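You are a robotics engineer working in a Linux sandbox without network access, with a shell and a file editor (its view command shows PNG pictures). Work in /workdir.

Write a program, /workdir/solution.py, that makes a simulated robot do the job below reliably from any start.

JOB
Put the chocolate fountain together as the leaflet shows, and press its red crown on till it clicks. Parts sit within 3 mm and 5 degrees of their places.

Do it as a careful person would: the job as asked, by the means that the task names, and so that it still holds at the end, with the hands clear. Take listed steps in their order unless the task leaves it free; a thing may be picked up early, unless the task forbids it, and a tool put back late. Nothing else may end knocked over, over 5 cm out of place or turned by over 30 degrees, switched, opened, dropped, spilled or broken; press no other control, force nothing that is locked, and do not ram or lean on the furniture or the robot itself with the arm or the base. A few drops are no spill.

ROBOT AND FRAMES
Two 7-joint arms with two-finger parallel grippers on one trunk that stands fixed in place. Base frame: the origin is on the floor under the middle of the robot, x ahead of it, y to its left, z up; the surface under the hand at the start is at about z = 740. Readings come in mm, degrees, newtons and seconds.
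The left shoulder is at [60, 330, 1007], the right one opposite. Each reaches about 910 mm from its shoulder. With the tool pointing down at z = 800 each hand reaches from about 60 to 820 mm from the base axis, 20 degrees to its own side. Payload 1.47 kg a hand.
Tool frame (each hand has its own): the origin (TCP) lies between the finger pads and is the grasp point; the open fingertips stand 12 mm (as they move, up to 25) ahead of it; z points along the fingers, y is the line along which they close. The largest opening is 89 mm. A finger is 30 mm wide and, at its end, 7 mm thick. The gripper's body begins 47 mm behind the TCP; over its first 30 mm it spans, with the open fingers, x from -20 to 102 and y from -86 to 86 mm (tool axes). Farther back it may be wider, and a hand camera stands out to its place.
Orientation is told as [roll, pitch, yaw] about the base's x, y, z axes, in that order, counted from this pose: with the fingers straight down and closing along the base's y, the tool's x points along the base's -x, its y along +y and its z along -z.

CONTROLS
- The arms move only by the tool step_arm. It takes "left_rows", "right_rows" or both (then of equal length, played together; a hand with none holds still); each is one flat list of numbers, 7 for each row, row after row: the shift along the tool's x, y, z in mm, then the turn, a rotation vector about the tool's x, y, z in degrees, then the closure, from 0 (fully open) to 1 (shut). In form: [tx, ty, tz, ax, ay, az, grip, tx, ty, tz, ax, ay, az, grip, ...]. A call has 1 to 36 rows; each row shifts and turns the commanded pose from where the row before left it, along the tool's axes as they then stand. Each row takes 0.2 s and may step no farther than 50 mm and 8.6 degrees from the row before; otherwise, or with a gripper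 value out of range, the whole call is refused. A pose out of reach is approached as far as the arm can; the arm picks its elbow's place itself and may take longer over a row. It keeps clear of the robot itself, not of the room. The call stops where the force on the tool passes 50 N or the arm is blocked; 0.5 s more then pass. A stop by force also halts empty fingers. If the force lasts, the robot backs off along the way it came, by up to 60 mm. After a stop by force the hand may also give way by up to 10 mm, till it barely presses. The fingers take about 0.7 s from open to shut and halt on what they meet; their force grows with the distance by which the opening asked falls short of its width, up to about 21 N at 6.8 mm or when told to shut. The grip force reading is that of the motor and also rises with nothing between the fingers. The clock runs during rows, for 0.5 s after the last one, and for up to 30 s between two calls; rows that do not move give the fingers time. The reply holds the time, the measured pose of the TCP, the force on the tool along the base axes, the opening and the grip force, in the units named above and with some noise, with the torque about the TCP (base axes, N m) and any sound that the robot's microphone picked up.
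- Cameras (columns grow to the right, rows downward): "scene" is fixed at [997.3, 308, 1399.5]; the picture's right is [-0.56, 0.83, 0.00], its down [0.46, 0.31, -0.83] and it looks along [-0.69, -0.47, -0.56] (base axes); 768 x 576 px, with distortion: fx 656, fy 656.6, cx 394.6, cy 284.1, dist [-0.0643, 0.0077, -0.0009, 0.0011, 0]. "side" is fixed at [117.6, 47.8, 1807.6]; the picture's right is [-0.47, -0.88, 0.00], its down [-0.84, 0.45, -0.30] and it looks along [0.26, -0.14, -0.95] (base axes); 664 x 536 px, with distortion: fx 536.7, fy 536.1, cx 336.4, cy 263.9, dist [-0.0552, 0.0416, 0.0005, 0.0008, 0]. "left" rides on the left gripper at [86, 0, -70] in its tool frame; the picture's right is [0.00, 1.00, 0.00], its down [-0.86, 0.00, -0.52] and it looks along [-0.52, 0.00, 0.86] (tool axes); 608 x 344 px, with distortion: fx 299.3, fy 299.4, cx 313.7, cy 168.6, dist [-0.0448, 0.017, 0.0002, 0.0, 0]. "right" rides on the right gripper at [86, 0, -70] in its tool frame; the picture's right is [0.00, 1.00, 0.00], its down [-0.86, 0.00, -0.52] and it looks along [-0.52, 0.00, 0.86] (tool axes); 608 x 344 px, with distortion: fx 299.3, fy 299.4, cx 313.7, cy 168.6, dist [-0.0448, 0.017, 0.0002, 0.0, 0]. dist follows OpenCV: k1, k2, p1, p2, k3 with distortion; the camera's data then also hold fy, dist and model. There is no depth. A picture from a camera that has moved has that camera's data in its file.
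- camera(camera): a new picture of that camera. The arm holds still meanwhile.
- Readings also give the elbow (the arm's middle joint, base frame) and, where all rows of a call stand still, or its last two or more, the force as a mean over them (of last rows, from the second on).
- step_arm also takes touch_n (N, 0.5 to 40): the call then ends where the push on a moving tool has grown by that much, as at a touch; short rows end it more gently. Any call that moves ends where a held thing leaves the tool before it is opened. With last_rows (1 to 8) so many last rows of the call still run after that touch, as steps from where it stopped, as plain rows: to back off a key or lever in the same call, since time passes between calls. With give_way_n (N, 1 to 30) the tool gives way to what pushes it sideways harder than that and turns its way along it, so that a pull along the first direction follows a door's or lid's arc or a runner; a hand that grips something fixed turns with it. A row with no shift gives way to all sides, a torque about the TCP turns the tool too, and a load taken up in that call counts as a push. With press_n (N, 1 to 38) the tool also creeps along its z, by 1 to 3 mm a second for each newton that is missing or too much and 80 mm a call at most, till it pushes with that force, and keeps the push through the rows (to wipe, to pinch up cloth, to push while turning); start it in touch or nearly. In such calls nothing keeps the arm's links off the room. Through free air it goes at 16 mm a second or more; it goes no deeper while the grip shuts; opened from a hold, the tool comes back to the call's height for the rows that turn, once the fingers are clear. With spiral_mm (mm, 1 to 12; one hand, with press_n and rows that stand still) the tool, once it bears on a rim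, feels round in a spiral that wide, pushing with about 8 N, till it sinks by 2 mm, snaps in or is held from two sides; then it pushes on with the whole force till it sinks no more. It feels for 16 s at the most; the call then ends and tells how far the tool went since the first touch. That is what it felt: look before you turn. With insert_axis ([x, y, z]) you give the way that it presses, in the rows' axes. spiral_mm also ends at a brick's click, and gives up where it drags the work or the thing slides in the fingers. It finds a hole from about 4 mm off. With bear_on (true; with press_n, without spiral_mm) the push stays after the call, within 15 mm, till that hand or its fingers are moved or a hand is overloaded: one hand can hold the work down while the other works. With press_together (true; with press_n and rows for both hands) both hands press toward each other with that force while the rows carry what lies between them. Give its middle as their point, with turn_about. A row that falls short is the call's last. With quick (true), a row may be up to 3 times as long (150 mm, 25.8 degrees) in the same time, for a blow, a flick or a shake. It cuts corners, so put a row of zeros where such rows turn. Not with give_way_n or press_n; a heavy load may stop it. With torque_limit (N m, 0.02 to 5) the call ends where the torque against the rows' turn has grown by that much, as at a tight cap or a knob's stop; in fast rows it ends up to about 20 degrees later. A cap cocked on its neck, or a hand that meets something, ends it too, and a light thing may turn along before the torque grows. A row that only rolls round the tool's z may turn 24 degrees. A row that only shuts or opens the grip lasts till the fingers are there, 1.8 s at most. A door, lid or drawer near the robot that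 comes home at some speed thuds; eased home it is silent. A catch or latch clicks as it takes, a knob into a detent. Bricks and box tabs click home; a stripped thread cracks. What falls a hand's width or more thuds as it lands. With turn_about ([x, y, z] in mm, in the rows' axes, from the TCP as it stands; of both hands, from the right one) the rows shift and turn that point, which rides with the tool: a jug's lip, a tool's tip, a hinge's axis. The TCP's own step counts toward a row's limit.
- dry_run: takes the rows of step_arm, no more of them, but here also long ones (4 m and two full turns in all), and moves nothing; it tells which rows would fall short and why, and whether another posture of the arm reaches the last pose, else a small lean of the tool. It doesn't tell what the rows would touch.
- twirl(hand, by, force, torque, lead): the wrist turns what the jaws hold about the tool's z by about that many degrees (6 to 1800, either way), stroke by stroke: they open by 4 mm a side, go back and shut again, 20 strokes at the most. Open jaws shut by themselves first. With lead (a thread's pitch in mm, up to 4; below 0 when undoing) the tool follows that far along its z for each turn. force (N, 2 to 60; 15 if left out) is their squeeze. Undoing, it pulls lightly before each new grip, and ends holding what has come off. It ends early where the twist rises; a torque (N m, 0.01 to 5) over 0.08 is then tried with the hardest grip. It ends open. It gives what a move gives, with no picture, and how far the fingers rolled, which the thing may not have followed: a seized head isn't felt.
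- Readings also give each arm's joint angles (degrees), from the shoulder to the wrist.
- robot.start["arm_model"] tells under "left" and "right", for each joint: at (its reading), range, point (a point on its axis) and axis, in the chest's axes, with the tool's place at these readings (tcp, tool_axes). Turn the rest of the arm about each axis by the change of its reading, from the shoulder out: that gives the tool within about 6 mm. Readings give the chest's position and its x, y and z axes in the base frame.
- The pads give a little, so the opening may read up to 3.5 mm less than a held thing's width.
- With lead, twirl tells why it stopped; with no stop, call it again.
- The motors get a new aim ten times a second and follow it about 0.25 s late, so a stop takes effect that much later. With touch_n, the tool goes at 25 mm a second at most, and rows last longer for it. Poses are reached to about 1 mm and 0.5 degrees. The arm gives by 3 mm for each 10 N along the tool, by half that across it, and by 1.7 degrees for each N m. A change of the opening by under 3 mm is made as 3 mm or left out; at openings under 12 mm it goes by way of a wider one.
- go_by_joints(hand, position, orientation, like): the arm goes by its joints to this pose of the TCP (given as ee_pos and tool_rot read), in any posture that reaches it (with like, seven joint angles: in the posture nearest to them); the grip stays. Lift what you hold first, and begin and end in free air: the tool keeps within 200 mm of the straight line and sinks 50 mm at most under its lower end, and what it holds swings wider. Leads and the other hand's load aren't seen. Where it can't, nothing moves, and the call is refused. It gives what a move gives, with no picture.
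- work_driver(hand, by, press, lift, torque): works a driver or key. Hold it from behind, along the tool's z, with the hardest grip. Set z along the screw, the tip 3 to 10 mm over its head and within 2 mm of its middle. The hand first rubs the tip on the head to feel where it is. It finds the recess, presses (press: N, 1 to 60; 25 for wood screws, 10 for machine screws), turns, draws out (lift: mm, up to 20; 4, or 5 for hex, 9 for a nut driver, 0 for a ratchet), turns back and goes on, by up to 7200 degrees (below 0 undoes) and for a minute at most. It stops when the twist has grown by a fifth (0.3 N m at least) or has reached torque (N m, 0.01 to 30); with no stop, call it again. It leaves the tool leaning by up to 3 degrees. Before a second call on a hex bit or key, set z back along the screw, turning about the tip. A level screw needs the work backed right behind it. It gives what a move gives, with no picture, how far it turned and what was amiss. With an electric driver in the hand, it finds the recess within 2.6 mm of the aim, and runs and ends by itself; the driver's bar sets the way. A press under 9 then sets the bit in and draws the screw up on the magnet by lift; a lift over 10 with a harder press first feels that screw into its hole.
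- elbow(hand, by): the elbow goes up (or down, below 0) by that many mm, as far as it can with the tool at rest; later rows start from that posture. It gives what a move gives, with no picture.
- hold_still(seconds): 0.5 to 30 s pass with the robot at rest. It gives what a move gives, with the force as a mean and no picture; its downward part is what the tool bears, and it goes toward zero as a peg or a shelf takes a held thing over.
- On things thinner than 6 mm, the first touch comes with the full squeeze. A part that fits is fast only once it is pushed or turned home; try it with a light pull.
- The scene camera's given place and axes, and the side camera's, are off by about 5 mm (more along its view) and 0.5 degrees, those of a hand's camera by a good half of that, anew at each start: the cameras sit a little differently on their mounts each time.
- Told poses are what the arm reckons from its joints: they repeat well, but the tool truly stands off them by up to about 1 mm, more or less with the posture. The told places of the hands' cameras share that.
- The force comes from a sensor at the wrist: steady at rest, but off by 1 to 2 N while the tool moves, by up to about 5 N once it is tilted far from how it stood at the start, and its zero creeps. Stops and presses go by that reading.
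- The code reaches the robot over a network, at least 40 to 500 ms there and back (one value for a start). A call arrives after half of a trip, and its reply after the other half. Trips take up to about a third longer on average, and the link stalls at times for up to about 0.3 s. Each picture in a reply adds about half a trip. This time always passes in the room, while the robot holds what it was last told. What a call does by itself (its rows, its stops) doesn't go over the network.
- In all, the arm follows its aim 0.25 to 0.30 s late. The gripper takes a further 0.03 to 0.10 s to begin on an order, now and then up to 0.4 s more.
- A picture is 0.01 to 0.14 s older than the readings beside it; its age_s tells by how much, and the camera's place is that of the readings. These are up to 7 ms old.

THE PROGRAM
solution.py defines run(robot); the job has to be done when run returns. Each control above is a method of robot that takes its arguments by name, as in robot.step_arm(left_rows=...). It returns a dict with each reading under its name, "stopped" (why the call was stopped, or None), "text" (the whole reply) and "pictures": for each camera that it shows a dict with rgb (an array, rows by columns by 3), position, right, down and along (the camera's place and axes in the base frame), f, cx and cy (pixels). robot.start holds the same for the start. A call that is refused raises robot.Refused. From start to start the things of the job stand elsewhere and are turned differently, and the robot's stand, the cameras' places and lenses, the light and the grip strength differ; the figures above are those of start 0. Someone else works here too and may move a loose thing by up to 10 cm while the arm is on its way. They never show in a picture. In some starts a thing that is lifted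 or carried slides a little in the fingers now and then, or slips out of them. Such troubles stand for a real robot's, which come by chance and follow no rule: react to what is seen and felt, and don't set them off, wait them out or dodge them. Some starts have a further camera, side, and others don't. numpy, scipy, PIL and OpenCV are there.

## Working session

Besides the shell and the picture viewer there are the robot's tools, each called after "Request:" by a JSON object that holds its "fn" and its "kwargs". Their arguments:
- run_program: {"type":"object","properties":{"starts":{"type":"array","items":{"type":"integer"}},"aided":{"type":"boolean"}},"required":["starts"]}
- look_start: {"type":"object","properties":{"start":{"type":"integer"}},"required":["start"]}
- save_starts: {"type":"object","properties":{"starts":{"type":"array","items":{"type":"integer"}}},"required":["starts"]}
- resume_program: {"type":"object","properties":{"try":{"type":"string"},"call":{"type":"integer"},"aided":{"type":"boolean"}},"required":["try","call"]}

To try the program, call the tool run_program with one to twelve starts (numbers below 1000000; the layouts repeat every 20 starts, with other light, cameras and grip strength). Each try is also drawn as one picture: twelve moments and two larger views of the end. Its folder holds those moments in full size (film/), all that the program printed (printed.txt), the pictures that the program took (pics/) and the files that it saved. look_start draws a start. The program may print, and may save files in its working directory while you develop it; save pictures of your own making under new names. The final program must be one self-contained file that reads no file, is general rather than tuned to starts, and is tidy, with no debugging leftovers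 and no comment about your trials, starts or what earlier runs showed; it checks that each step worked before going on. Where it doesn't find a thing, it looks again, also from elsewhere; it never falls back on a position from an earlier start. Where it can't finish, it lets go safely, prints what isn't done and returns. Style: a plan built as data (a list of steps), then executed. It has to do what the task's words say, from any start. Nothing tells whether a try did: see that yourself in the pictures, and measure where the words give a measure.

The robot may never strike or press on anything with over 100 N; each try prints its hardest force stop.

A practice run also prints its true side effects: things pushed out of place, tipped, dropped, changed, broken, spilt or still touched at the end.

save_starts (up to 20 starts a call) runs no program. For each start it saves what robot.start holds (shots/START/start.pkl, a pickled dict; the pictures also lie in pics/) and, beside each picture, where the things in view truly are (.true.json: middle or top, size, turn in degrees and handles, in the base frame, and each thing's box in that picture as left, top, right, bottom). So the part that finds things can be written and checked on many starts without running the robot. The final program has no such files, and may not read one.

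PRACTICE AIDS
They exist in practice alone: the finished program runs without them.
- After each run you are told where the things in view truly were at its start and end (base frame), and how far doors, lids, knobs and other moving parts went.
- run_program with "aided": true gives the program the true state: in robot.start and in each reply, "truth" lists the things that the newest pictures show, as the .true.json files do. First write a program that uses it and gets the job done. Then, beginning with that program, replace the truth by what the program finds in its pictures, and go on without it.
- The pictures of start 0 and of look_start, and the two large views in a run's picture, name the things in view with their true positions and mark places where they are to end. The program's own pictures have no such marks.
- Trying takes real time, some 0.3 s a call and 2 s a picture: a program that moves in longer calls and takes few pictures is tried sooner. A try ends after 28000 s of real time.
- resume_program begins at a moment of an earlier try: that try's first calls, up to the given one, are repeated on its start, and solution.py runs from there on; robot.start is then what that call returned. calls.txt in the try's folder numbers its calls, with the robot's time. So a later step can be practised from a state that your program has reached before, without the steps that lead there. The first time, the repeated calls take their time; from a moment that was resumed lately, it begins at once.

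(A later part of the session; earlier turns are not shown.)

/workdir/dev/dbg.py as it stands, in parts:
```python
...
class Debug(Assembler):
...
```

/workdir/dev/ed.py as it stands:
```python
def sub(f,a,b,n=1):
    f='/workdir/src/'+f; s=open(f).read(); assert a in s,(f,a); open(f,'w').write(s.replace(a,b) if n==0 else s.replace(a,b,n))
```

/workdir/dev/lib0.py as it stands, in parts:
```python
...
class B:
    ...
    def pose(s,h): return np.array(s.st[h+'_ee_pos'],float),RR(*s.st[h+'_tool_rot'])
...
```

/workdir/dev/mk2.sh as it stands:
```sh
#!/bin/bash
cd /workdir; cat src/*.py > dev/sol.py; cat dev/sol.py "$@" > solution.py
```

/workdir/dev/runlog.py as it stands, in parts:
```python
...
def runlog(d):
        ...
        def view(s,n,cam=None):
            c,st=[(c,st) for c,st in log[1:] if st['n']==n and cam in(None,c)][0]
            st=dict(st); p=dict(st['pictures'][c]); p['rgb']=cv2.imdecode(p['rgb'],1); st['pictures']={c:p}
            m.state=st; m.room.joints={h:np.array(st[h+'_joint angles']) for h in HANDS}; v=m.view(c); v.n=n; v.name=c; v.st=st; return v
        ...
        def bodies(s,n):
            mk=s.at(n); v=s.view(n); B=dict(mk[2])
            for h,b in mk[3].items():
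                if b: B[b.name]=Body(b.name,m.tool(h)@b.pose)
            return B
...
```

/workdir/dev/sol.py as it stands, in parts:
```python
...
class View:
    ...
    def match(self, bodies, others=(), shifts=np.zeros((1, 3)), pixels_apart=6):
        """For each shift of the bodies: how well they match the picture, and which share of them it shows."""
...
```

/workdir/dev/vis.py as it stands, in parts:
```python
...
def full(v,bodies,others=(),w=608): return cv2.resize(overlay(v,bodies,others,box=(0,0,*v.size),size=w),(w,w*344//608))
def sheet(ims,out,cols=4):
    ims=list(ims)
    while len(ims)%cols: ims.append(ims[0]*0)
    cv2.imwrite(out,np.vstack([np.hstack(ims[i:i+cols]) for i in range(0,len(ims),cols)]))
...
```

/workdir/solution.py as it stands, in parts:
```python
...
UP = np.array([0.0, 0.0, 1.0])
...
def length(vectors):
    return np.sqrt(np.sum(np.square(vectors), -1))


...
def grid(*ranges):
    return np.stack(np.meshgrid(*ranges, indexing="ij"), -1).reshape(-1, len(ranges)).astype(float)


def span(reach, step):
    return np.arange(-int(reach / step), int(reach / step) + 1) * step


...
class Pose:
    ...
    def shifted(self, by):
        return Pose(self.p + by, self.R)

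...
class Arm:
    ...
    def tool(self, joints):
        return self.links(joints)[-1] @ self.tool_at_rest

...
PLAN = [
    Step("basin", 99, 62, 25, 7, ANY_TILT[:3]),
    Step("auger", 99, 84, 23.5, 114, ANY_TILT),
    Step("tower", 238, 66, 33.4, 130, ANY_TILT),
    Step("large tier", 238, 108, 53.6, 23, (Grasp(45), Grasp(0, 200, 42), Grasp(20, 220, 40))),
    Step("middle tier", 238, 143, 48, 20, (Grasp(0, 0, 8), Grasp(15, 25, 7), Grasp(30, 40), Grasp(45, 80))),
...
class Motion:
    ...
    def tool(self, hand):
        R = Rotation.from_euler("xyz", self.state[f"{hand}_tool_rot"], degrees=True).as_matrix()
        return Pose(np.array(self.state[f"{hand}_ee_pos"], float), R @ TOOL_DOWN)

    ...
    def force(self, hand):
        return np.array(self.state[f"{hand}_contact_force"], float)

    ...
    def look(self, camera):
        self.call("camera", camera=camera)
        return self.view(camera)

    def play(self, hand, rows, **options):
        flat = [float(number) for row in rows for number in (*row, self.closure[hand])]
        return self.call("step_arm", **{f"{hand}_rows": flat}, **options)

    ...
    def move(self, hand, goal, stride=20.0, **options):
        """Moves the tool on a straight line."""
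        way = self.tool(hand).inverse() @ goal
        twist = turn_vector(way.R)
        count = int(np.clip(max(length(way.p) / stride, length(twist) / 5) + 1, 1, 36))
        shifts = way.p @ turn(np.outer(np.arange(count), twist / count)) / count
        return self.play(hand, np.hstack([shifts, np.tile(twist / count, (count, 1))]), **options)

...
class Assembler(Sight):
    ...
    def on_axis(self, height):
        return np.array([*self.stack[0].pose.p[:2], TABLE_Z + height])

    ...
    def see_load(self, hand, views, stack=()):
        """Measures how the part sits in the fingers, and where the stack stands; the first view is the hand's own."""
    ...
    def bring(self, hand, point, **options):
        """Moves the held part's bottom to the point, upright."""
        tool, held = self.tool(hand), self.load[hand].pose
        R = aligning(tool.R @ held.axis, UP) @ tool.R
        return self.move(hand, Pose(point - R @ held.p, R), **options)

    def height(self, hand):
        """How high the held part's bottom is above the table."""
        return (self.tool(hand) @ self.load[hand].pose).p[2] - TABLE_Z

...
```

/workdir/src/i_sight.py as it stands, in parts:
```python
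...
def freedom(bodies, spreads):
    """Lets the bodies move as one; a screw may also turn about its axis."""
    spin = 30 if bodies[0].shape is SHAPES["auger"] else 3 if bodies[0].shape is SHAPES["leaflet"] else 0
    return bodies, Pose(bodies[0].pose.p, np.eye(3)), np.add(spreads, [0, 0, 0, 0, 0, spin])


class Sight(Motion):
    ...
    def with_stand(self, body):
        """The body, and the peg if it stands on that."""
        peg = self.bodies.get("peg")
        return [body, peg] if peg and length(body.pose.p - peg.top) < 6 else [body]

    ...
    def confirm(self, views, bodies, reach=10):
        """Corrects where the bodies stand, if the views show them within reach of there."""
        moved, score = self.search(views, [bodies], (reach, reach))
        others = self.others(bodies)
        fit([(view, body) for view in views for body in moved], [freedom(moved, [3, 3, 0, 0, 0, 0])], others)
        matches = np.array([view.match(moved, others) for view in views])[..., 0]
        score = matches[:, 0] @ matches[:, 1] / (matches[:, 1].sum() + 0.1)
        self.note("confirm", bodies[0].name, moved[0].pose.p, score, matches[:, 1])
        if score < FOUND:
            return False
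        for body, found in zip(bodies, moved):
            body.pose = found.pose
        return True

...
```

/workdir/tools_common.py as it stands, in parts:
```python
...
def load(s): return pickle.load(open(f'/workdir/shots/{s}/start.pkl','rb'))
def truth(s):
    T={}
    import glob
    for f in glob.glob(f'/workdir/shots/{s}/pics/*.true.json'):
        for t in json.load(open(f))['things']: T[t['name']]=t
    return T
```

```bash
cd /workdir; for s in 27 21 22; do echo == $s; grep -v ' survey ' runs/013_start$s/notes.txt | head -17 | cut -c1-150; done; echo; grep -v ' survey ' runs/013_start20/notes.txt | head -26 | cut -c1-150
```

```text
== 27
46 93s mounts (([0.11 3.4 0.66] [-0.28 0.20 -0.09]) ([-2.1 2.1 -1.1] [0.24 0.13 -0.06])) -500.0
46 93s choose basin left 0
50 100s confirm basin [374.4 226.7 740.0] 0.49 [0.79] err [2.4 -0.27]
52 102s confirm basin [371.0 225.6 740.0] 0.43 [0.79] err [-1.0 -1.4]
54 104s confirm basin [370.9 225.7 740.0] 0.41 [0.73] err [-1.1 -1.3]
54 104s at grip [-0.45 -0.03 -0.41]
55 105s closed 24.4 [-0.40 0.30 -0.10]
57 108s load basin 0.51 [1.0 -0.36 -0.95] 0.46 olderr [-0.17 0.59 -0.20] tilt 0
61 111s load basin 0.64 [-0.20 -0.07 -0.09] 0.27 olderr [0.01 0.39 0.74] tilt 0
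61 111s confirm base [423.6 -12.6 740.0] 0.68 [0.74] err [-0.39 -0.61]
61 111s load basin 0.63 [-0.02 -0.00 -0.02] 0.29 olderr [-0.02 0.24 0.83] tilt 0
61 111s stack base [424.5 -11.9 740.0] err [0.49 0.12]
63 115s lower [-0.80 0.03 22.1] [-0.20 0.30 -1.8]
64 115s load basin 0.59 [0.26 -0.03 -0.01] 1.12 olderr [-1.3 1.1 0.56] tilt 1
66 117s lower [0.83 -0.53 22.9] [-0.40 0.60 0.10]
67 117s load basin 0.65 [0.13 0.00 -0.03] 0.38 olderr [-0.73 0.63 1.4] tilt 0
69 120s lower [-0.42 0.18 21.7] [-1.1 0.70 -0.90]
== 21
!33 MOVED base [513.0, -75.0, 789.0] -> [561.0, -35.0, 789.0] tilt 0
47 99s mounts (([-3.2 3.2 -1.1] [-0.16 -0.07 0.25]) ([1.5 -1.1 8.8] [0.17 0.10 -0.14])) -558.0
47 99s choose basin left 0
50 105s confirm basin [385.0 213.9 740.0] 0.54 [0.84] err [-0.99 -2.1]
52 106s confirm basin [383.8 216.4 740.0] 0.48 [0.83] err [-2.2 0.41]
54 109s confirm basin [385.8 217.6 740.0] 0.46 [0.73] err [-0.19 1.6]
54 109s at grip [1.7 1.7 0.49]
56 111s closed 25.2 [-0.10 -0.40 0.30]
58 114s load basin 0.48 [-0.19 -0.41 -0.84] 0.37 olderr [-0.40 2.0 0.00] tilt 0
62 118s load basin 0.61 [0.09 -0.13 0.12] 0.73 olderr [0.57 1.6 0.84] tilt 1
62 118s confirm base [517.4 -79.0 740.0] 0.27 [0.76] err [-43.6 -44.0]
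62 118s load basin 0.60 [-0.01 -0.09 0.11] 0.99 olderr [0.39 1.6 0.72] tilt 1
62 118s stack base [516.4 -80.5 740.0] err [-44.6 -45.5]
64 124s lower [-1.2 -0.94 21.2] [-0.50 -1.4 -0.10]
65 124s load basin 0.46 [1.5 0.01 -0.19] 8.89 olderr [1.2 2.5 0.72] tilt 8
67 127s lower [-1.1 -2.6 28.6] [-0.90 -1.4 0.10]
68 127s load basin 0.48 [0.17 0.01 0.17] 1.29 olderr [-0.02 1.9 1.1] tilt 1
== 22
50 109s mounts (([0.72 0.66 -0.67] [0.17 -0.01 -0.20]) ([4.7 2.5 -0.99] [0.34 0.19 0.06])) -506.0
50 109s choose basin left 0
53 115s confirm basin [415.9 214.8 740.0] 0.58 [0.87] err [-2.1 -2.2]
55 117s confirm basin [417.3 213.9 740.0] 0.43 [0.80] err [-0.70 -3.1]
57 119s confirm basin [418.4 218.2 740.0] 0.37 [0.73] err [0.36 1.2]
57 119s at grip [1.4 3.7 0.39]
59 122s closed 25.2 [-0.10 0.50 0.20]
61 125s load basin 0.54 [-0.78 -0.02 -1.8] 0.08 olderr [0.50 1.4 0.10] tilt 0
65 129s load basin 0.60 [0.30 0.06 0.27] 0.53 olderr [0.78 -0.22 1.5] tilt 0
65 129s confirm base [431.7 -3.1 740.0] 0.67 [0.74] err [-0.27 -0.06]
65 129s load basin 0.63 [0.05 -0.01 0.06] 0.60 olderr [0.90 -0.12 1.2] tilt 0
65 129s stack base [430.6 -4.2 740.0] err [-1.4 -1.2]
67 134s lower [0.69 -0.77 23.3] [-0.30 0.10 0.20]
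68 134s load basin 0.64 [0.28 -0.01 -0.16] 0.30 olderr [1.2 1.0 1.8] tilt 1
70 137s lower [-0.53 0.42 22.6] [-0.50 0.30 -1.5]
71 137s load basin 0.55 [1.1 0.08 0.06] 5.32 olderr [1.2 1.2 1.1] tilt 5
73 140s lower [0.86 -0.11 23.0] [-0.30 0.00 -0.20]

52 103s mounts (([-0.98 -0.68 2.8] [-0.03 -0.17 0.09]) ([-3.0 0.52 2.6] [-0.10 -0.03 0.07])) -598.0
52 103s choose basin left 0
55 110s confirm basin [278.8 152.0 740.0] 0.60 [0.88] err [-2.2 -2.0]
!57 MOVED basin [281.0, 154.0, 758.0] -> [302.0, 83.0, 758.0] tilt 0
57 111s confirm basin [278.7 159.4 740.0] 0.06 [0.78] err [-23.3 76.4]
!57 RECOVER the basin isn't where it was
62 117s again basin [299.5 83.2 740.0] 0.58 err [-2.5 0.17]
62 117s confirm basin [299.3 83.5 740.0] 0.67 [0.84] err [-2.7 0.53]
62 117s choose basin left 0
65 121s confirm basin [301.5 80.5 740.0] 0.53 [0.86] err [-0.53 -2.5]
67 122s confirm basin [302.3 84.2 740.0] 0.44 [0.74] err [0.26 1.2]
69 124s confirm basin [303.3 84.1 740.0] 0.46 [0.73] err [1.3 1.1]
69 124s at grip [0.99 0.33 0.49]
70 126s closed 25.2 [0.70 -0.20 -0.20]
72 128s load basin 0.55 [0.10 0.15 -0.90] 0.62 olderr [0.65 0.66 -0.10] tilt 0
76 131s load basin 0.58 [-0.11 -0.00 -0.06] 0.32 olderr [1.1 0.46 0.39] tilt 1
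76 131s confirm base [365.2 -89.4 740.0] 0.71 [0.74] err [0.16 -0.41]
76 131s load basin 0.58 [-0.07 0.01 -0.04] 0.42 olderr [1.1 0.45 0.45] tilt 1
76 131s stack base [365.0 -89.6 740.0] err [-0.00 -0.60]
79 137s lower [0.74 0.34 0.69] [2.7 0.90 -1.4]
80 137s load basin 0.59 [0.22 -0.01 0.03] 0.54 olderr [0.74 -0.25 0.19] tilt 0
84 141s seated basin (([0.44] [0.77]) ([0.64] [0.94])) TRUE [365.0, -89.0] 62.0 tilt 0
84 141s choose auger left 0
88 145s confirm auger [585.4 60.8 750.0] -0.09 [0.91] err [-8.6 -11.2]
!88 RECOVER the auger isn't where it was
93 150s again auger [593.9 69.7 750.0] 0.33 err [-0.13 -2.3]
```

```bash
cd /workdir; grep 'lower\|STOP' runs/013_start27/notes.txt | cut -c1-100 | head -24; grep 'lower\|STOP' runs/013_start22/notes.txt | cut -c1-200| head -14; cat > /tmp/a.py <<'E'
import sys; sys.path.insert(0,'/workdir/dev')
from runlog import *
r=runlog('013_start27')
ims=[]
for n in (50,52,54,57,60,64):
    v=r.view(n); B=r.bodies(n)
    ims+=[full(v,[B['basin']],w=800)]
sheet(ims,'/tmp/o.png',2)
E
python /tmp/a.py
```

```text
63 115s lower [-0.80 0.03 22.1] [-0.20 0.30 -1.8]
66 117s lower [0.83 -0.53 22.9] [-0.40 0.60 0.10]
69 120s lower [-0.42 0.18 21.7] [-1.1 0.70 -0.90]
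72 122s lower [0.86 -0.69 22.6] [-0.30 0.40 -0.40]
75 125s lower [-0.56 0.79 21.8] [-1.4 0.40 -0.80]
78 127s lower [0.04 -0.64 22.8] [-0.30 0.40 -0.10]
81 130s lower [0.52 0.33 22.8] [-0.70 0.40 0.10]
84 132s lower [-1.3 -0.31 22.0] [-0.10 0.10 -1.8]
87 135s lower [1.6 0.27 22.9] [-0.10 0.30 0.10]
90 138s lower [-1.1 0.27 21.6] [-0.10 0.10 -1.5]
93 140s lower [0.57 -0.80 22.9] [-0.10 0.40 -0.70]
96 143s lower [-0.83 0.48 21.8] [-1.1 0.50 -0.40]
99 145s lower [-0.23 0.04 22.0] [-0.90 0.90 -1.1]
102 148s lower [0.69 -0.65 22.6] [-0.10 0.20 -0.50]
105 150s lower [-0.30 0.70 22.0] [-1.2 0.40 -1.3]
108 153s lower [0.34 -0.43 22.7] [-0.30 0.30 0.30]
111 156s lower [-0.42 0.31 22.0] [-0.20 0.20 -1.8]
114 158s lower [1.0 -0.14 22.7] [-0.10 0.50 -0.30]
117 161s lower [-0.58 0.56 22.0] [-0.20 0.10 -1.7]
120 163s lower [1.1 0.05 22.5] [-0.30 0.70 -0.10]
123 166s lower [-1.4 -0.46 21.6] [-0.40 0.50 -1.2]
126 168s lower [0.98 0.28 22.7] [-0.90 0.70 0.40]
129 171s lower [-0.93 0.46 21.6] [-0.80 0.70 -0.80]
132 174s lower [0.46 -0.86 22.6] [-0.20 0.20 -0.10]
67 134s lower [0.69 -0.77 23.3] [-0.30 0.10 0.20]
70 137s lower [-0.53 0.42 22.6] [-0.50 0.30 -1.5]
73 140s lower [0.86 -0.11 23.0] [-0.30 0.00 -0.20]
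76 143s lower [-0.38 0.23 22.7] [-0.50 0.40 -1.3]
79 147s lower [0.31 -0.59 23.0] [-0.20 0.20 0.40]
82 150s lower [0.49 -0.49 23.0] [-0.60 0.60 0.50]
85 153s lower [0.11 0.83 22.9] [-0.10 0.50 0.00]
88 156s lower [-0.59 0.05 23.1] [0.20 0.40 -0.10]
91 159s lower [0.67 -0.75 23.1] [-0.30 0.60 0.10]
!94 step_arm STOP stopped in row 3 (left hand): the force on the tool passed its limit at 50 N (the readings are from after the 
94 162s lower [-0.99 0.93 22.9] [-0.40 0.00 -1.3]
97 165s lower [0.41 -0.83 22.9] [-0.50 0.20 0.20]
100 168s lower [-0.28 0.65 22.9] [-0.80 0.30 -0.50]
103 171s lower [0.70 -0.39 22.8] [-0.80 0.00 0.30]
```

View /tmp/o.png

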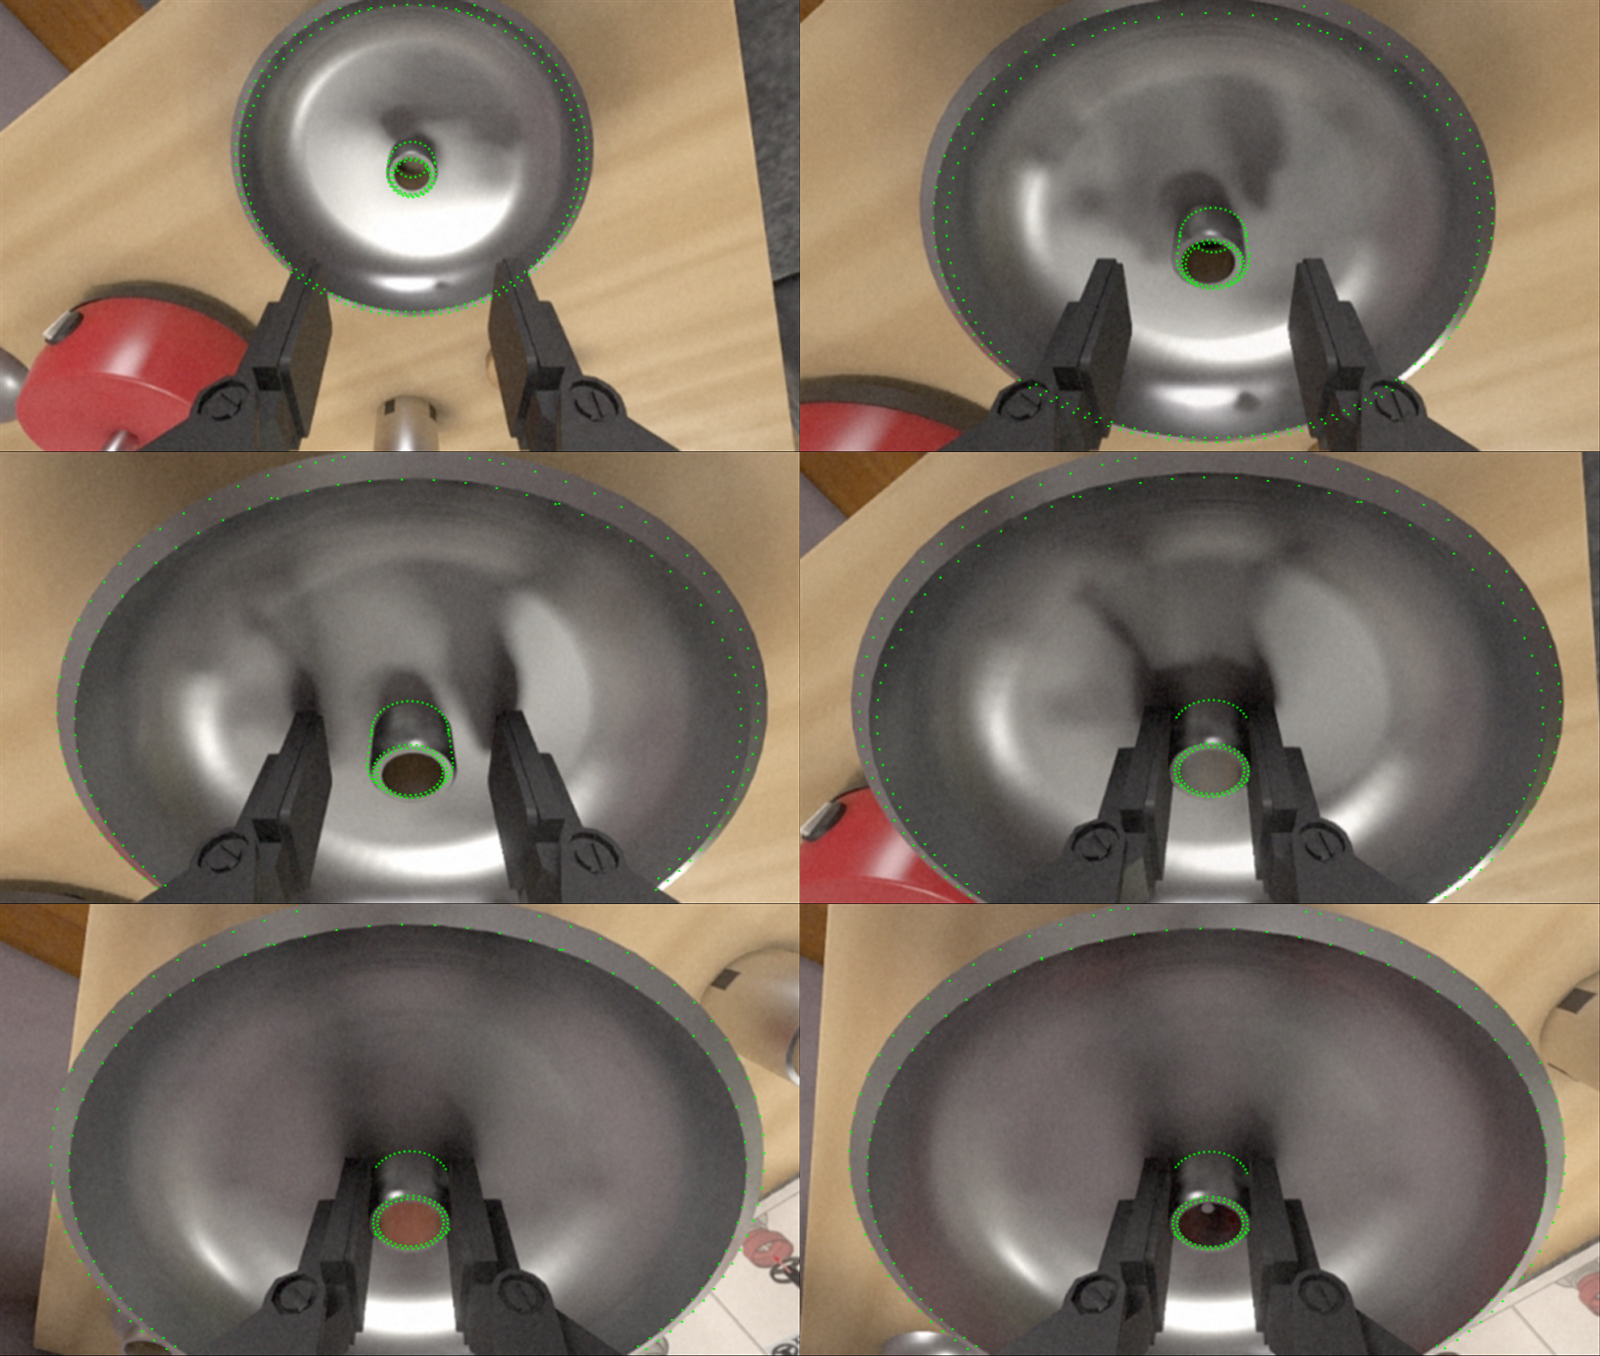

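```bash
cd /workdir; cat > dev/mkr.py <<'E'
import sys,pickle,base64,glob,subprocess
run,n,script=sys.argv[1],int(sys.argv[2]),sys.argv[3]
S=pickle.load(open(f'/workdir/runs/{run}/snaps.pkl','rb'))
snap=S[n]
subprocess.run(['bash','/workdir/dev/mk2.sh','dev/dbg.py'])
open('/workdir/solution.py','a').write(f"\nimport base64\nSNAP=pickle.loads(base64.b64decode({base64.b64encode(pickle.dumps(snap))!r}))\n"+open(script).read())
E
python - <<'E'
import sys; sys.path.insert(0,'/workdir/dev')
from ed import sub
sub('i_sight.py','length(body.pose.p - peg.top) < 6','length(body.pose.p - peg.pose.p) < 15')
sub('i_sight.py','[freedom(moved, [3, 3, 0, 0, 0, 0])], others)','[freedom(moved, [4, 4, 0, 0, 0, 0])], others, views)')
E
cat > dev/x1.py <<'E'
def run(robot):
    a=Debug(robot,SNAP); h='left'; step=PLAN[0]
    a.see_load(h,[a.look(h)])
    off=lambda:(a.tool(h)@a.load[h].pose).p-a.on_axis(0)
    a.bring(h,a.on_axis(107),stride=5); print('first',off())
    for k in range(4): a.bring(h,a.on_axis(107),stride=5); print('corr',off())
    for k in range(3): a.play(h,np.zeros((2,6))); print('still',off())
    a.bring(h,a.on_axis(88),stride=3)
    for x,y in grid(span(3,1.0),span(2,1.0)):
        a.bring(h,a.on_axis(88)+[x,y,0],stride=3); o=off()
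        s=a.bring(h,a.on_axis(78)+[x,y,0],stride=1.5,touch_n=3)
        print(x,y,o[:2],off(),'STOP' if s else 'in',a.force(h),np.array(a.state['left_torque'])*1000)
        a.move(h,a.tool(h).shifted((88-a.height(h))*UP),3)
    print(a.state['text'])
    a.see_load(h,[a.look(h)]); print(a.lines[-1])
E
python dev/mkr.py 013_start27 61 dev/x1.py
```

```text
(no output)
```

Request:
{"fn": "resume_program", "kwargs": {"try": "013_start27", "call": 61, "aided": true}}

```text
start 27: the program ran to its end; ended at 245 s after 116 calls; force stops 0; side effects: fountain basin is still touched; picture: runs/014_start27/film.png
truly, at the start (base frame, mm): fountain base middle [424.0, -12.0, 789.0], turned -94.0 degrees; fountain basin middle [372.0, 227.0, 758.0], turned -70.0 degrees; fountain auger middle [559.0, 220.0, 827.0], turned -74.0 degrees; fountain tower middle [573.0, 105.0, 820.0], turned 92.0 degrees; large fountain tier middle [351.0, -177.0, 757.0], turned -89.0 degrees; middle fountain tier middle [360.0, -371.0, 755.0], turned -34.0 degrees; small fountain tier middle [563.0, -193.0, 754.0], turned -26.0 degrees; auger guide middle [606.0, -412.0, 756.0], turned 82.0 degrees; fountain crown middle [482.0, -329.0, 755.0], turned -9.0 degrees; drying peg middle [559.0, 220.0, 752.0], turned -74.0 degrees; fountain leaflet middle [788.0, -167.0, 873.0], turned -96.0 degrees
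truly, at the end (base frame, mm): fountain base middle [424.0, -12.0, 789.0], turned -94.0 degrees; fountain basin middle [429.0, -11.0, 846.0], turned -97.0 degrees; fountain auger middle [559.0, 220.0, 827.0], turned -74.0 degrees; fountain tower middle [573.0, 105.0, 820.0], turned 92.0 degrees; large fountain tier middle [351.0, -177.0, 757.0], turned -89.0 degrees; middle fountain tier middle [360.0, -371.0, 755.0], turned -34.0 degrees; small fountain tier middle [563.0, -193.0, 754.0], turned -26.0 degrees; auger guide middle [606.0, -412.0, 756.0], turned 82.0 degrees; fountain crown middle [482.0, -329.0, 755.0], turned -9.0 degrees; drying peg middle [559.0, 220.0, 752.0], turned -74.0 degrees; fountain leaflet middle [788.0, -167.0, 873.0], turned -96.0 degrees
0 [-1.6  0.6] [-1.1  0.8 79.1] STOP [-0.9 -0.4 -1.7] [-40. -20.   0.]
-1.0 2.0 [-0.5  1.8] [-1.7  1.3 82. ] STOP [-0.6 -0.4 -1.9] [-30. -40. -10.]
0.0 -2.0 [ 0.3 -1.3] [-0.  -2.6 84.9] STOP [-0.6  0.3  0. ] [  0. -50. -10.]
0.0 -1.0 [-0.1 -1.1] [ 0.  -1.8 84.8] STOP [-0.3  0.1 -0.3] [ 10. -50. -10.]
0.0 0.0 [0.4 0.6] [ 0.2 -0.1 84.8] STOP [-0.3  0.3 -1.9] [-30. -40. -10.]
0.0 1.0 [0.3 0.5] [-0.4  0.2 83.9] STOP [-1.   0.2 -1. ] [  0.  20. -10.]
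0.0 2.0 [0.2 2. ] [ 0.7  2.  85. ] STOP [-0.5  0.4  0.1] [-70. -30. -10.]
1.0 -2.0 [ 0.4 -2. ] [ 0.4 -2.3 84.7] STOP [ 0.1  0.4 -0.3] [-20. -10. -10.]
1.0 -1.0 [0.7 0.4] [ 1.5 -1.3 84.9] STOP [-0.3 -0.3 -0.4] [-20. -20.   0.]
1.0 0.0 [ 1.3 -0.5] [ 0.9  0.3 84.8] STOP [-0.4  0.1 -0.7] [-20. -20. -10.]
1.0 1.0 [1.5 0.3] [ 1.6  1.3 84.8] STOP [-0.6  0.4 -0.2] [-30. -30. -10.]
1.0 2.0 [1.6 2.3] [ 0.7  2.2 84.9] STOP [-0.3  0.2 -0.5] [-10. -40. -10.]
2.0 -2.0 [ 2.8 -1.5] [ 2.6 -2.2 84.7] STOP [ 0.   0.2 -0.2] [-20. -10. -10.]
2.0 -1.0 [ 2.  -0.9] [ 2.1 -0.9 84.8] STOP [ 0.2  0.3 -0.3] [-60.   0. -10.]
2.0 0.0 [2.  0.2] [ 2.1 -0.1 84.9] STOP [ 0.   0.2 -0.5] [-40. -30. -10.]
2.0 1.0 [2.1 1.2] [ 2.1  1.  84.8] STOP [-0.2  0.3 -0.4] [-40. -40. -10.]
2.0 2.0 [2.3 1.8] [ 2.5  1.4 84.9] STOP [ 0.2  0.2 -0.4] [-50. -10. -10.]
3.0 -2.0 [ 3.5 -1.8] [ 3.4 -1.7 84.8] STOP [-0.5  0.4 -0.5] [-20.  10. -10.]
3.0 -1.0 [ 2.2 -0.7] [ 2.2 -1.4 84.8] STOP [-0.5  0.3 -0.3] [-20. -10. -20.]
3.0 0.0 [ 2.7 -0. ] [ 2.7 -0.3 84.7] STOP [ 0.2  0.2 -0.4] [-40. -20. -10.]
3.0 1.0 [3.7 0.8] [ 3.2  1.  84.9] STOP [ 0.   0.2 -0.5] [-50. -40. -10.]
3.0 2.0 [3.1 2. ] [ 3.3  1.9 85.1] STOP [ 0.2  0.  -0.4] [-20. -20. -10.]
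clock: 244.8
left_ee_pos: [428.4, -11.0, 859.6]
left_tool_rot: [0.1, -0.4, -59.9]
left_contact_force: [-0.2, 0.2, -1.7]
left_torque: [-0.01, -0.02, -0.01]
left_gripper_width: 24.0
left_finger_force: 27.6
left_joint angles: [-69.8, -44.9, 101.2, 115.4, 50.2, 64.4, 128.9]
left_elbow: [34.0, 110.9, 1206.9]
right_ee_pos: [366.2, -228.7, 1046.0]
right_tool_rot: [0.0, -30.0, 75.0]
right_contact_force: [-0.2, -0.6, -0.6]
right_torque: [0.12, -0.06, -0.01]
right_gripper_width: 88.8
right_finger_force: 0.0
right_joint angles: [-56.4, -53.6, 34.5, 140.5, 55.4, 98.1, 71.2]
right_elbow: [-32.1, -138.8, 1216.0]
left joints allow a turn about the tool's z of: [330.0, -50.0]
chest position: [-0.0, 0.2, 1007.2]
chest axes: [[1.0, 0.0, 0.0], [0.0, 1.0, 0.0], [0.0, 0.0, 1.0]]
177 245s load basin 0.58 [0.32 0.01 -0.02] 1.12 olderr [-1.6 1.0 0.64] tilt 1
```

```bash
cd /workdir; head -23 runs/014_start27/printed.txt; grep -h 'force on the tool changed\|lies on' -r runs/008_start0/printed.txt | head -2 | cut -c1-400
```

```text
first [  0.2  -0.  106.3]
corr [ -0.    0.2 107.1]
corr [ -0.   -0.1 106.9]
corr [ -0.   -0.1 106.9]
corr [ -0.    0.  107.4]
still [  0.1   0.  107.4]
still [ -0.    0.  107.4]
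still [  0.1   0.  107.4]
-3.0 -2.0 [-2.7 -2.1] [-3.1 -2.4 85. ] STOP [ 0.1  0.  -0.2] [-20. -10. -10.]
-3.0 -1.0 [-2.4 -0.6] [-2.6 -0.4 83.7] STOP [ 0.3  1.7 -1.2] [  0. -50. -10.]
-3.0 0.0 [-2.5  0.1] [-2.4  0.6 82.1] STOP [ 0.2  0.2 -1.7] [ 10. -80.   0.]
-3.0 1.0 [-2.8  1.2] [-2.5  1.1 80.6] STOP [ 1.1 -0.2 -2.1] [-40. -50.   0.]
-3.0 2.0 [-3.1  1.5] [-2.4  1.3 83.2] STOP [ 0.1 -0.1 -1.6] [-50. -40. -10.]
-2.0 -2.0 [-1.6 -1.3] [-2.1 -2.3 85. ] STOP [-0.3  0.3  0. ] [ 10. -10.   0.]
-2.0 -1.0 [-2.  -1.2] [-1.8 -0.8 83.8] STOP [-0.1  1.8 -1.3] [ 20. -30. -10.]
-2.0 0.0 [-1.7  0.5] [-2.5  0.4 77.5] in [-0.2  0.3 -1.8] [-30. -40.   0.]
-2.0 1.0 [-2.9  1.3] [-1.4  0.6 77.5] in [-0.3  0.3 -1.8] [-20. -40. -10.]
-2.0 2.0 [-2.3  2.1] [-2.   1.6 80.7] STOP [ 0.2 -0.9 -2.1] [-20. -70. -10.]
-1.0 -2.0 [-0.9 -2.4] [-0.2 -2.1 85. ] STOP [ 0.  -0.1 -0.2] [-40. -50. -10.]
-1.0 -1.0 [-1.5 -1.2] [-1.5 -0.4 83.3] STOP [-0.8  0.9 -1.1] [-10. -20. -10.]
-1.0 0.0 [-1.3  0.7] [-1.1  0.3 82.9] STOP [-0.4  0.4 -1.8] [-50. -40. -10.]
-1.0 1.0 [-1.6  0.6] [-1.1  0.8 79.1] STOP [-0.9 -0.4 -1.7] [-40. -20.   0.]
-1.0 2.0 [-0.5  1.8] [-1.7  1.3 82. ] STOP [-0.6 -0.4 -1.9] [-30. -40. -10.]
13 left go [365. -89. 829.] -> [365.2, -88.8, 833.2] [0.2, 0.1, -90.1] F [0.1, 0.6, 0.5] T [0.04, -0.09, 0.0] w 25.1 21.0 stop stopped in row 10 (left hand): the force on the tool changed by as much as was asked; the commanded pose now lies on the row's line, as far along as the tool got []
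stopped in row 10 (left hand): the force on the tool changed by as much as was asked; the commanded pose now lies on the row's line, as far along as the tool got
```

```bash
cd /workdir; cat > dev/x1.py <<'E'
def run(robot):
    a=Debug(robot,SNAP); h='left'; step=PLAN[0]
    off=lambda:(a.tool(h)@a.load[h].pose).p-a.on_axis(0)
    a.bring(h,a.on_axis(107),stride=5)
    for x,y in [(0,0),(1,1),(-2,-3),(-5,0),(-2,3.5)]:
        a.bring(h,a.on_axis(88)+[x,y,0],stride=3); o=off()
        s=a.bring(h,a.on_axis(78)+[x,y,0],stride=1.5,touch_n=3); t=a.state['clock']
        s=a.play(h,np.zeros((2,6)),press_n=6,spiral_mm=5)
        print(x,y,o[:2],off(),s,a.force(h),f"{a.state['clock']-t:.0f}s",[l for l in a.state['text'].split('\n') if not re.match(r'left|right|chest|clock',l)])
        a.see_load(h,[a.look(h)]); print(a.lines[-1], a.truth['base']['centre'])
        a.move(h,a.tool(h).shifted((88-a.height(h))*UP),3)
E
python dev/mkr.py 013_start27 61 dev/x1.py
```

```text
(no output)
```

Request:
{"fn": "resume_program", "kwargs": {"try": "013_start27", "call": 61, "aided": true}}

```text
start 27: the program ran to its end; ended at 167 s after 26 calls; force stops 0; side effects: fountain basin is still touched; picture: runs/015_start27/film.png
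truly, at the start (base frame, mm): fountain base middle [424.0, -12.0, 789.0], turned -94.0 degrees; fountain basin middle [372.0, 227.0, 758.0], turned -70.0 degrees; fountain auger middle [559.0, 220.0, 827.0], turned -74.0 degrees; fountain tower middle [573.0, 105.0, 820.0], turned 92.0 degrees; large fountain tier middle [351.0, -177.0, 757.0], turned -89.0 degrees; middle fountain tier middle [360.0, -371.0, 755.0], turned -34.0 degrees; small fountain tier middle [563.0, -193.0, 754.0], turned -26.0 degrees; auger guide middle [606.0, -412.0, 756.0], turned 82.0 degrees; fountain crown middle [482.0, -329.0, 755.0], turned -9.0 degrees; drying peg middle [559.0, 220.0, 752.0], turned -74.0 degrees; fountain leaflet middle [788.0, -167.0, 873.0], turned -96.0 degrees
truly, at the end (base frame, mm): fountain base middle [424.0, -12.0, 789.0], turned -94.0 degrees; fountain basin middle [424.0, -12.0, 846.0], turned -96.0 degrees; fountain auger middle [559.0, 220.0, 827.0], turned -74.0 degrees; fountain tower middle [573.0, 105.0, 820.0], turned 92.0 degrees; large fountain tier middle [351.0, -177.0, 757.0], turned -89.0 degrees; middle fountain tier middle [360.0, -371.0, 755.0], turned -34.0 degrees; small fountain tier middle [563.0, -193.0, 754.0], turned -26.0 degrees; auger guide middle [606.0, -412.0, 756.0], turned 82.0 degrees; fountain crown middle [482.0, -329.0, 755.0], turned -9.0 degrees; drying peg middle [559.0, 220.0, 752.0], turned -74.0 degrees; fountain leaflet middle [788.0, -167.0, 873.0], turned -96.0 degrees
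 load basin 0.63 [0.06 -0.01 -0.05] 0.19 olderr [-1.4 1.2 0.45] tilt 0 [424.0, -12.0, 789.0]
!70 step_arm STOP stopped in row 2 (left hand): it sank and bears again, or is held from two sides; the commanded pose is now th
1 1 [-0.1  0.8] [-1.6  0.8 63. ] stopped in row 2 (left hand): it sank and bears again, or is held from two sides; the commanded pose is now the measured one [-0.3  0.4 -0.1] 6s ['the left tool went since the first touch: [-2.5, -0.3, -22.1]', 'stopped in row 2 (left hand): it sank and bears again, or is held from two sides; the commanded pose is now the measured one']
71 132s load basin 0.61 [0.09 0.04 -0.04] 0.25 olderr [-1.1 0.95 0.50] tilt 0 [424.0, -12.0, 789.0]
!75 step_arm STOP stopped in row 2 (left hand): it sank and bears again, or is held from two sides; the commanded pose is now th
-2 -3 [-1.1 -2.5] [-1.7  0.2 62.8] stopped in row 2 (left hand): it sank and bears again, or is held from two sides; the commanded pose is now the measured one [ 0.1 -0.2 -0.2] 7s ['the left tool went since the first touch: [-0.1, 3.1, -22.1]', 'stopped in row 2 (left hand): it sank and bears again, or is held from two sides; the commanded pose is now the measured one']
76 144s load basin 0.63 [0.15 0.03 -0.03] 0.32 olderr [-1.2 1.4 0.33] tilt 0 [424.0, -12.0, 789.0]
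!80 step_arm STOP stopped in row 2 (left hand): it sank and bears again, or is held from two sides; the commanded pose is now th
-5 0 [-5.6  0.6] [-2.2  0.5 62.9] stopped in row 2 (left hand): it sank and bears again, or is held from two sides; the commanded pose is now the measured one [-0.4  0.5  0.3] 5s ['the left tool went since the first touch: [2.7, 0.6, -22.0]', 'stopped in row 2 (left hand): it sank and bears again, or is held from two sides; the commanded pose is now the measured one']
81 154s load basin 0.55 [0.15 -0.01 -0.02] 0.35 olderr [-1.7 0.71 0.44] tilt 0 [424.0, -12.0, 789.0]
!85 step_arm STOP stopped in row 2 (left hand): it sank and bears again, or is held from two sides; the commanded pose is now th
-2 3.5 [-1.5  3.9] [-1.8  0.4 62.9] stopped in row 2 (left hand): it sank and bears again, or is held from two sides; the commanded pose is now the measured one [-0.8  0.5  0. ] 4s ['the left tool went since the first touch: [0.1, -2.0, -20.1]', 'stopped in row 2 (left hand): it sank and bears again, or is held from two sides; the commanded pose is now the measured one']
86 164s load basin 0.60 [-0.01 -0.04 -0.04] 0.36 olderr [-1.3 1.4 0.36] tilt 0 [424.0, -12.0, 789.0]
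```

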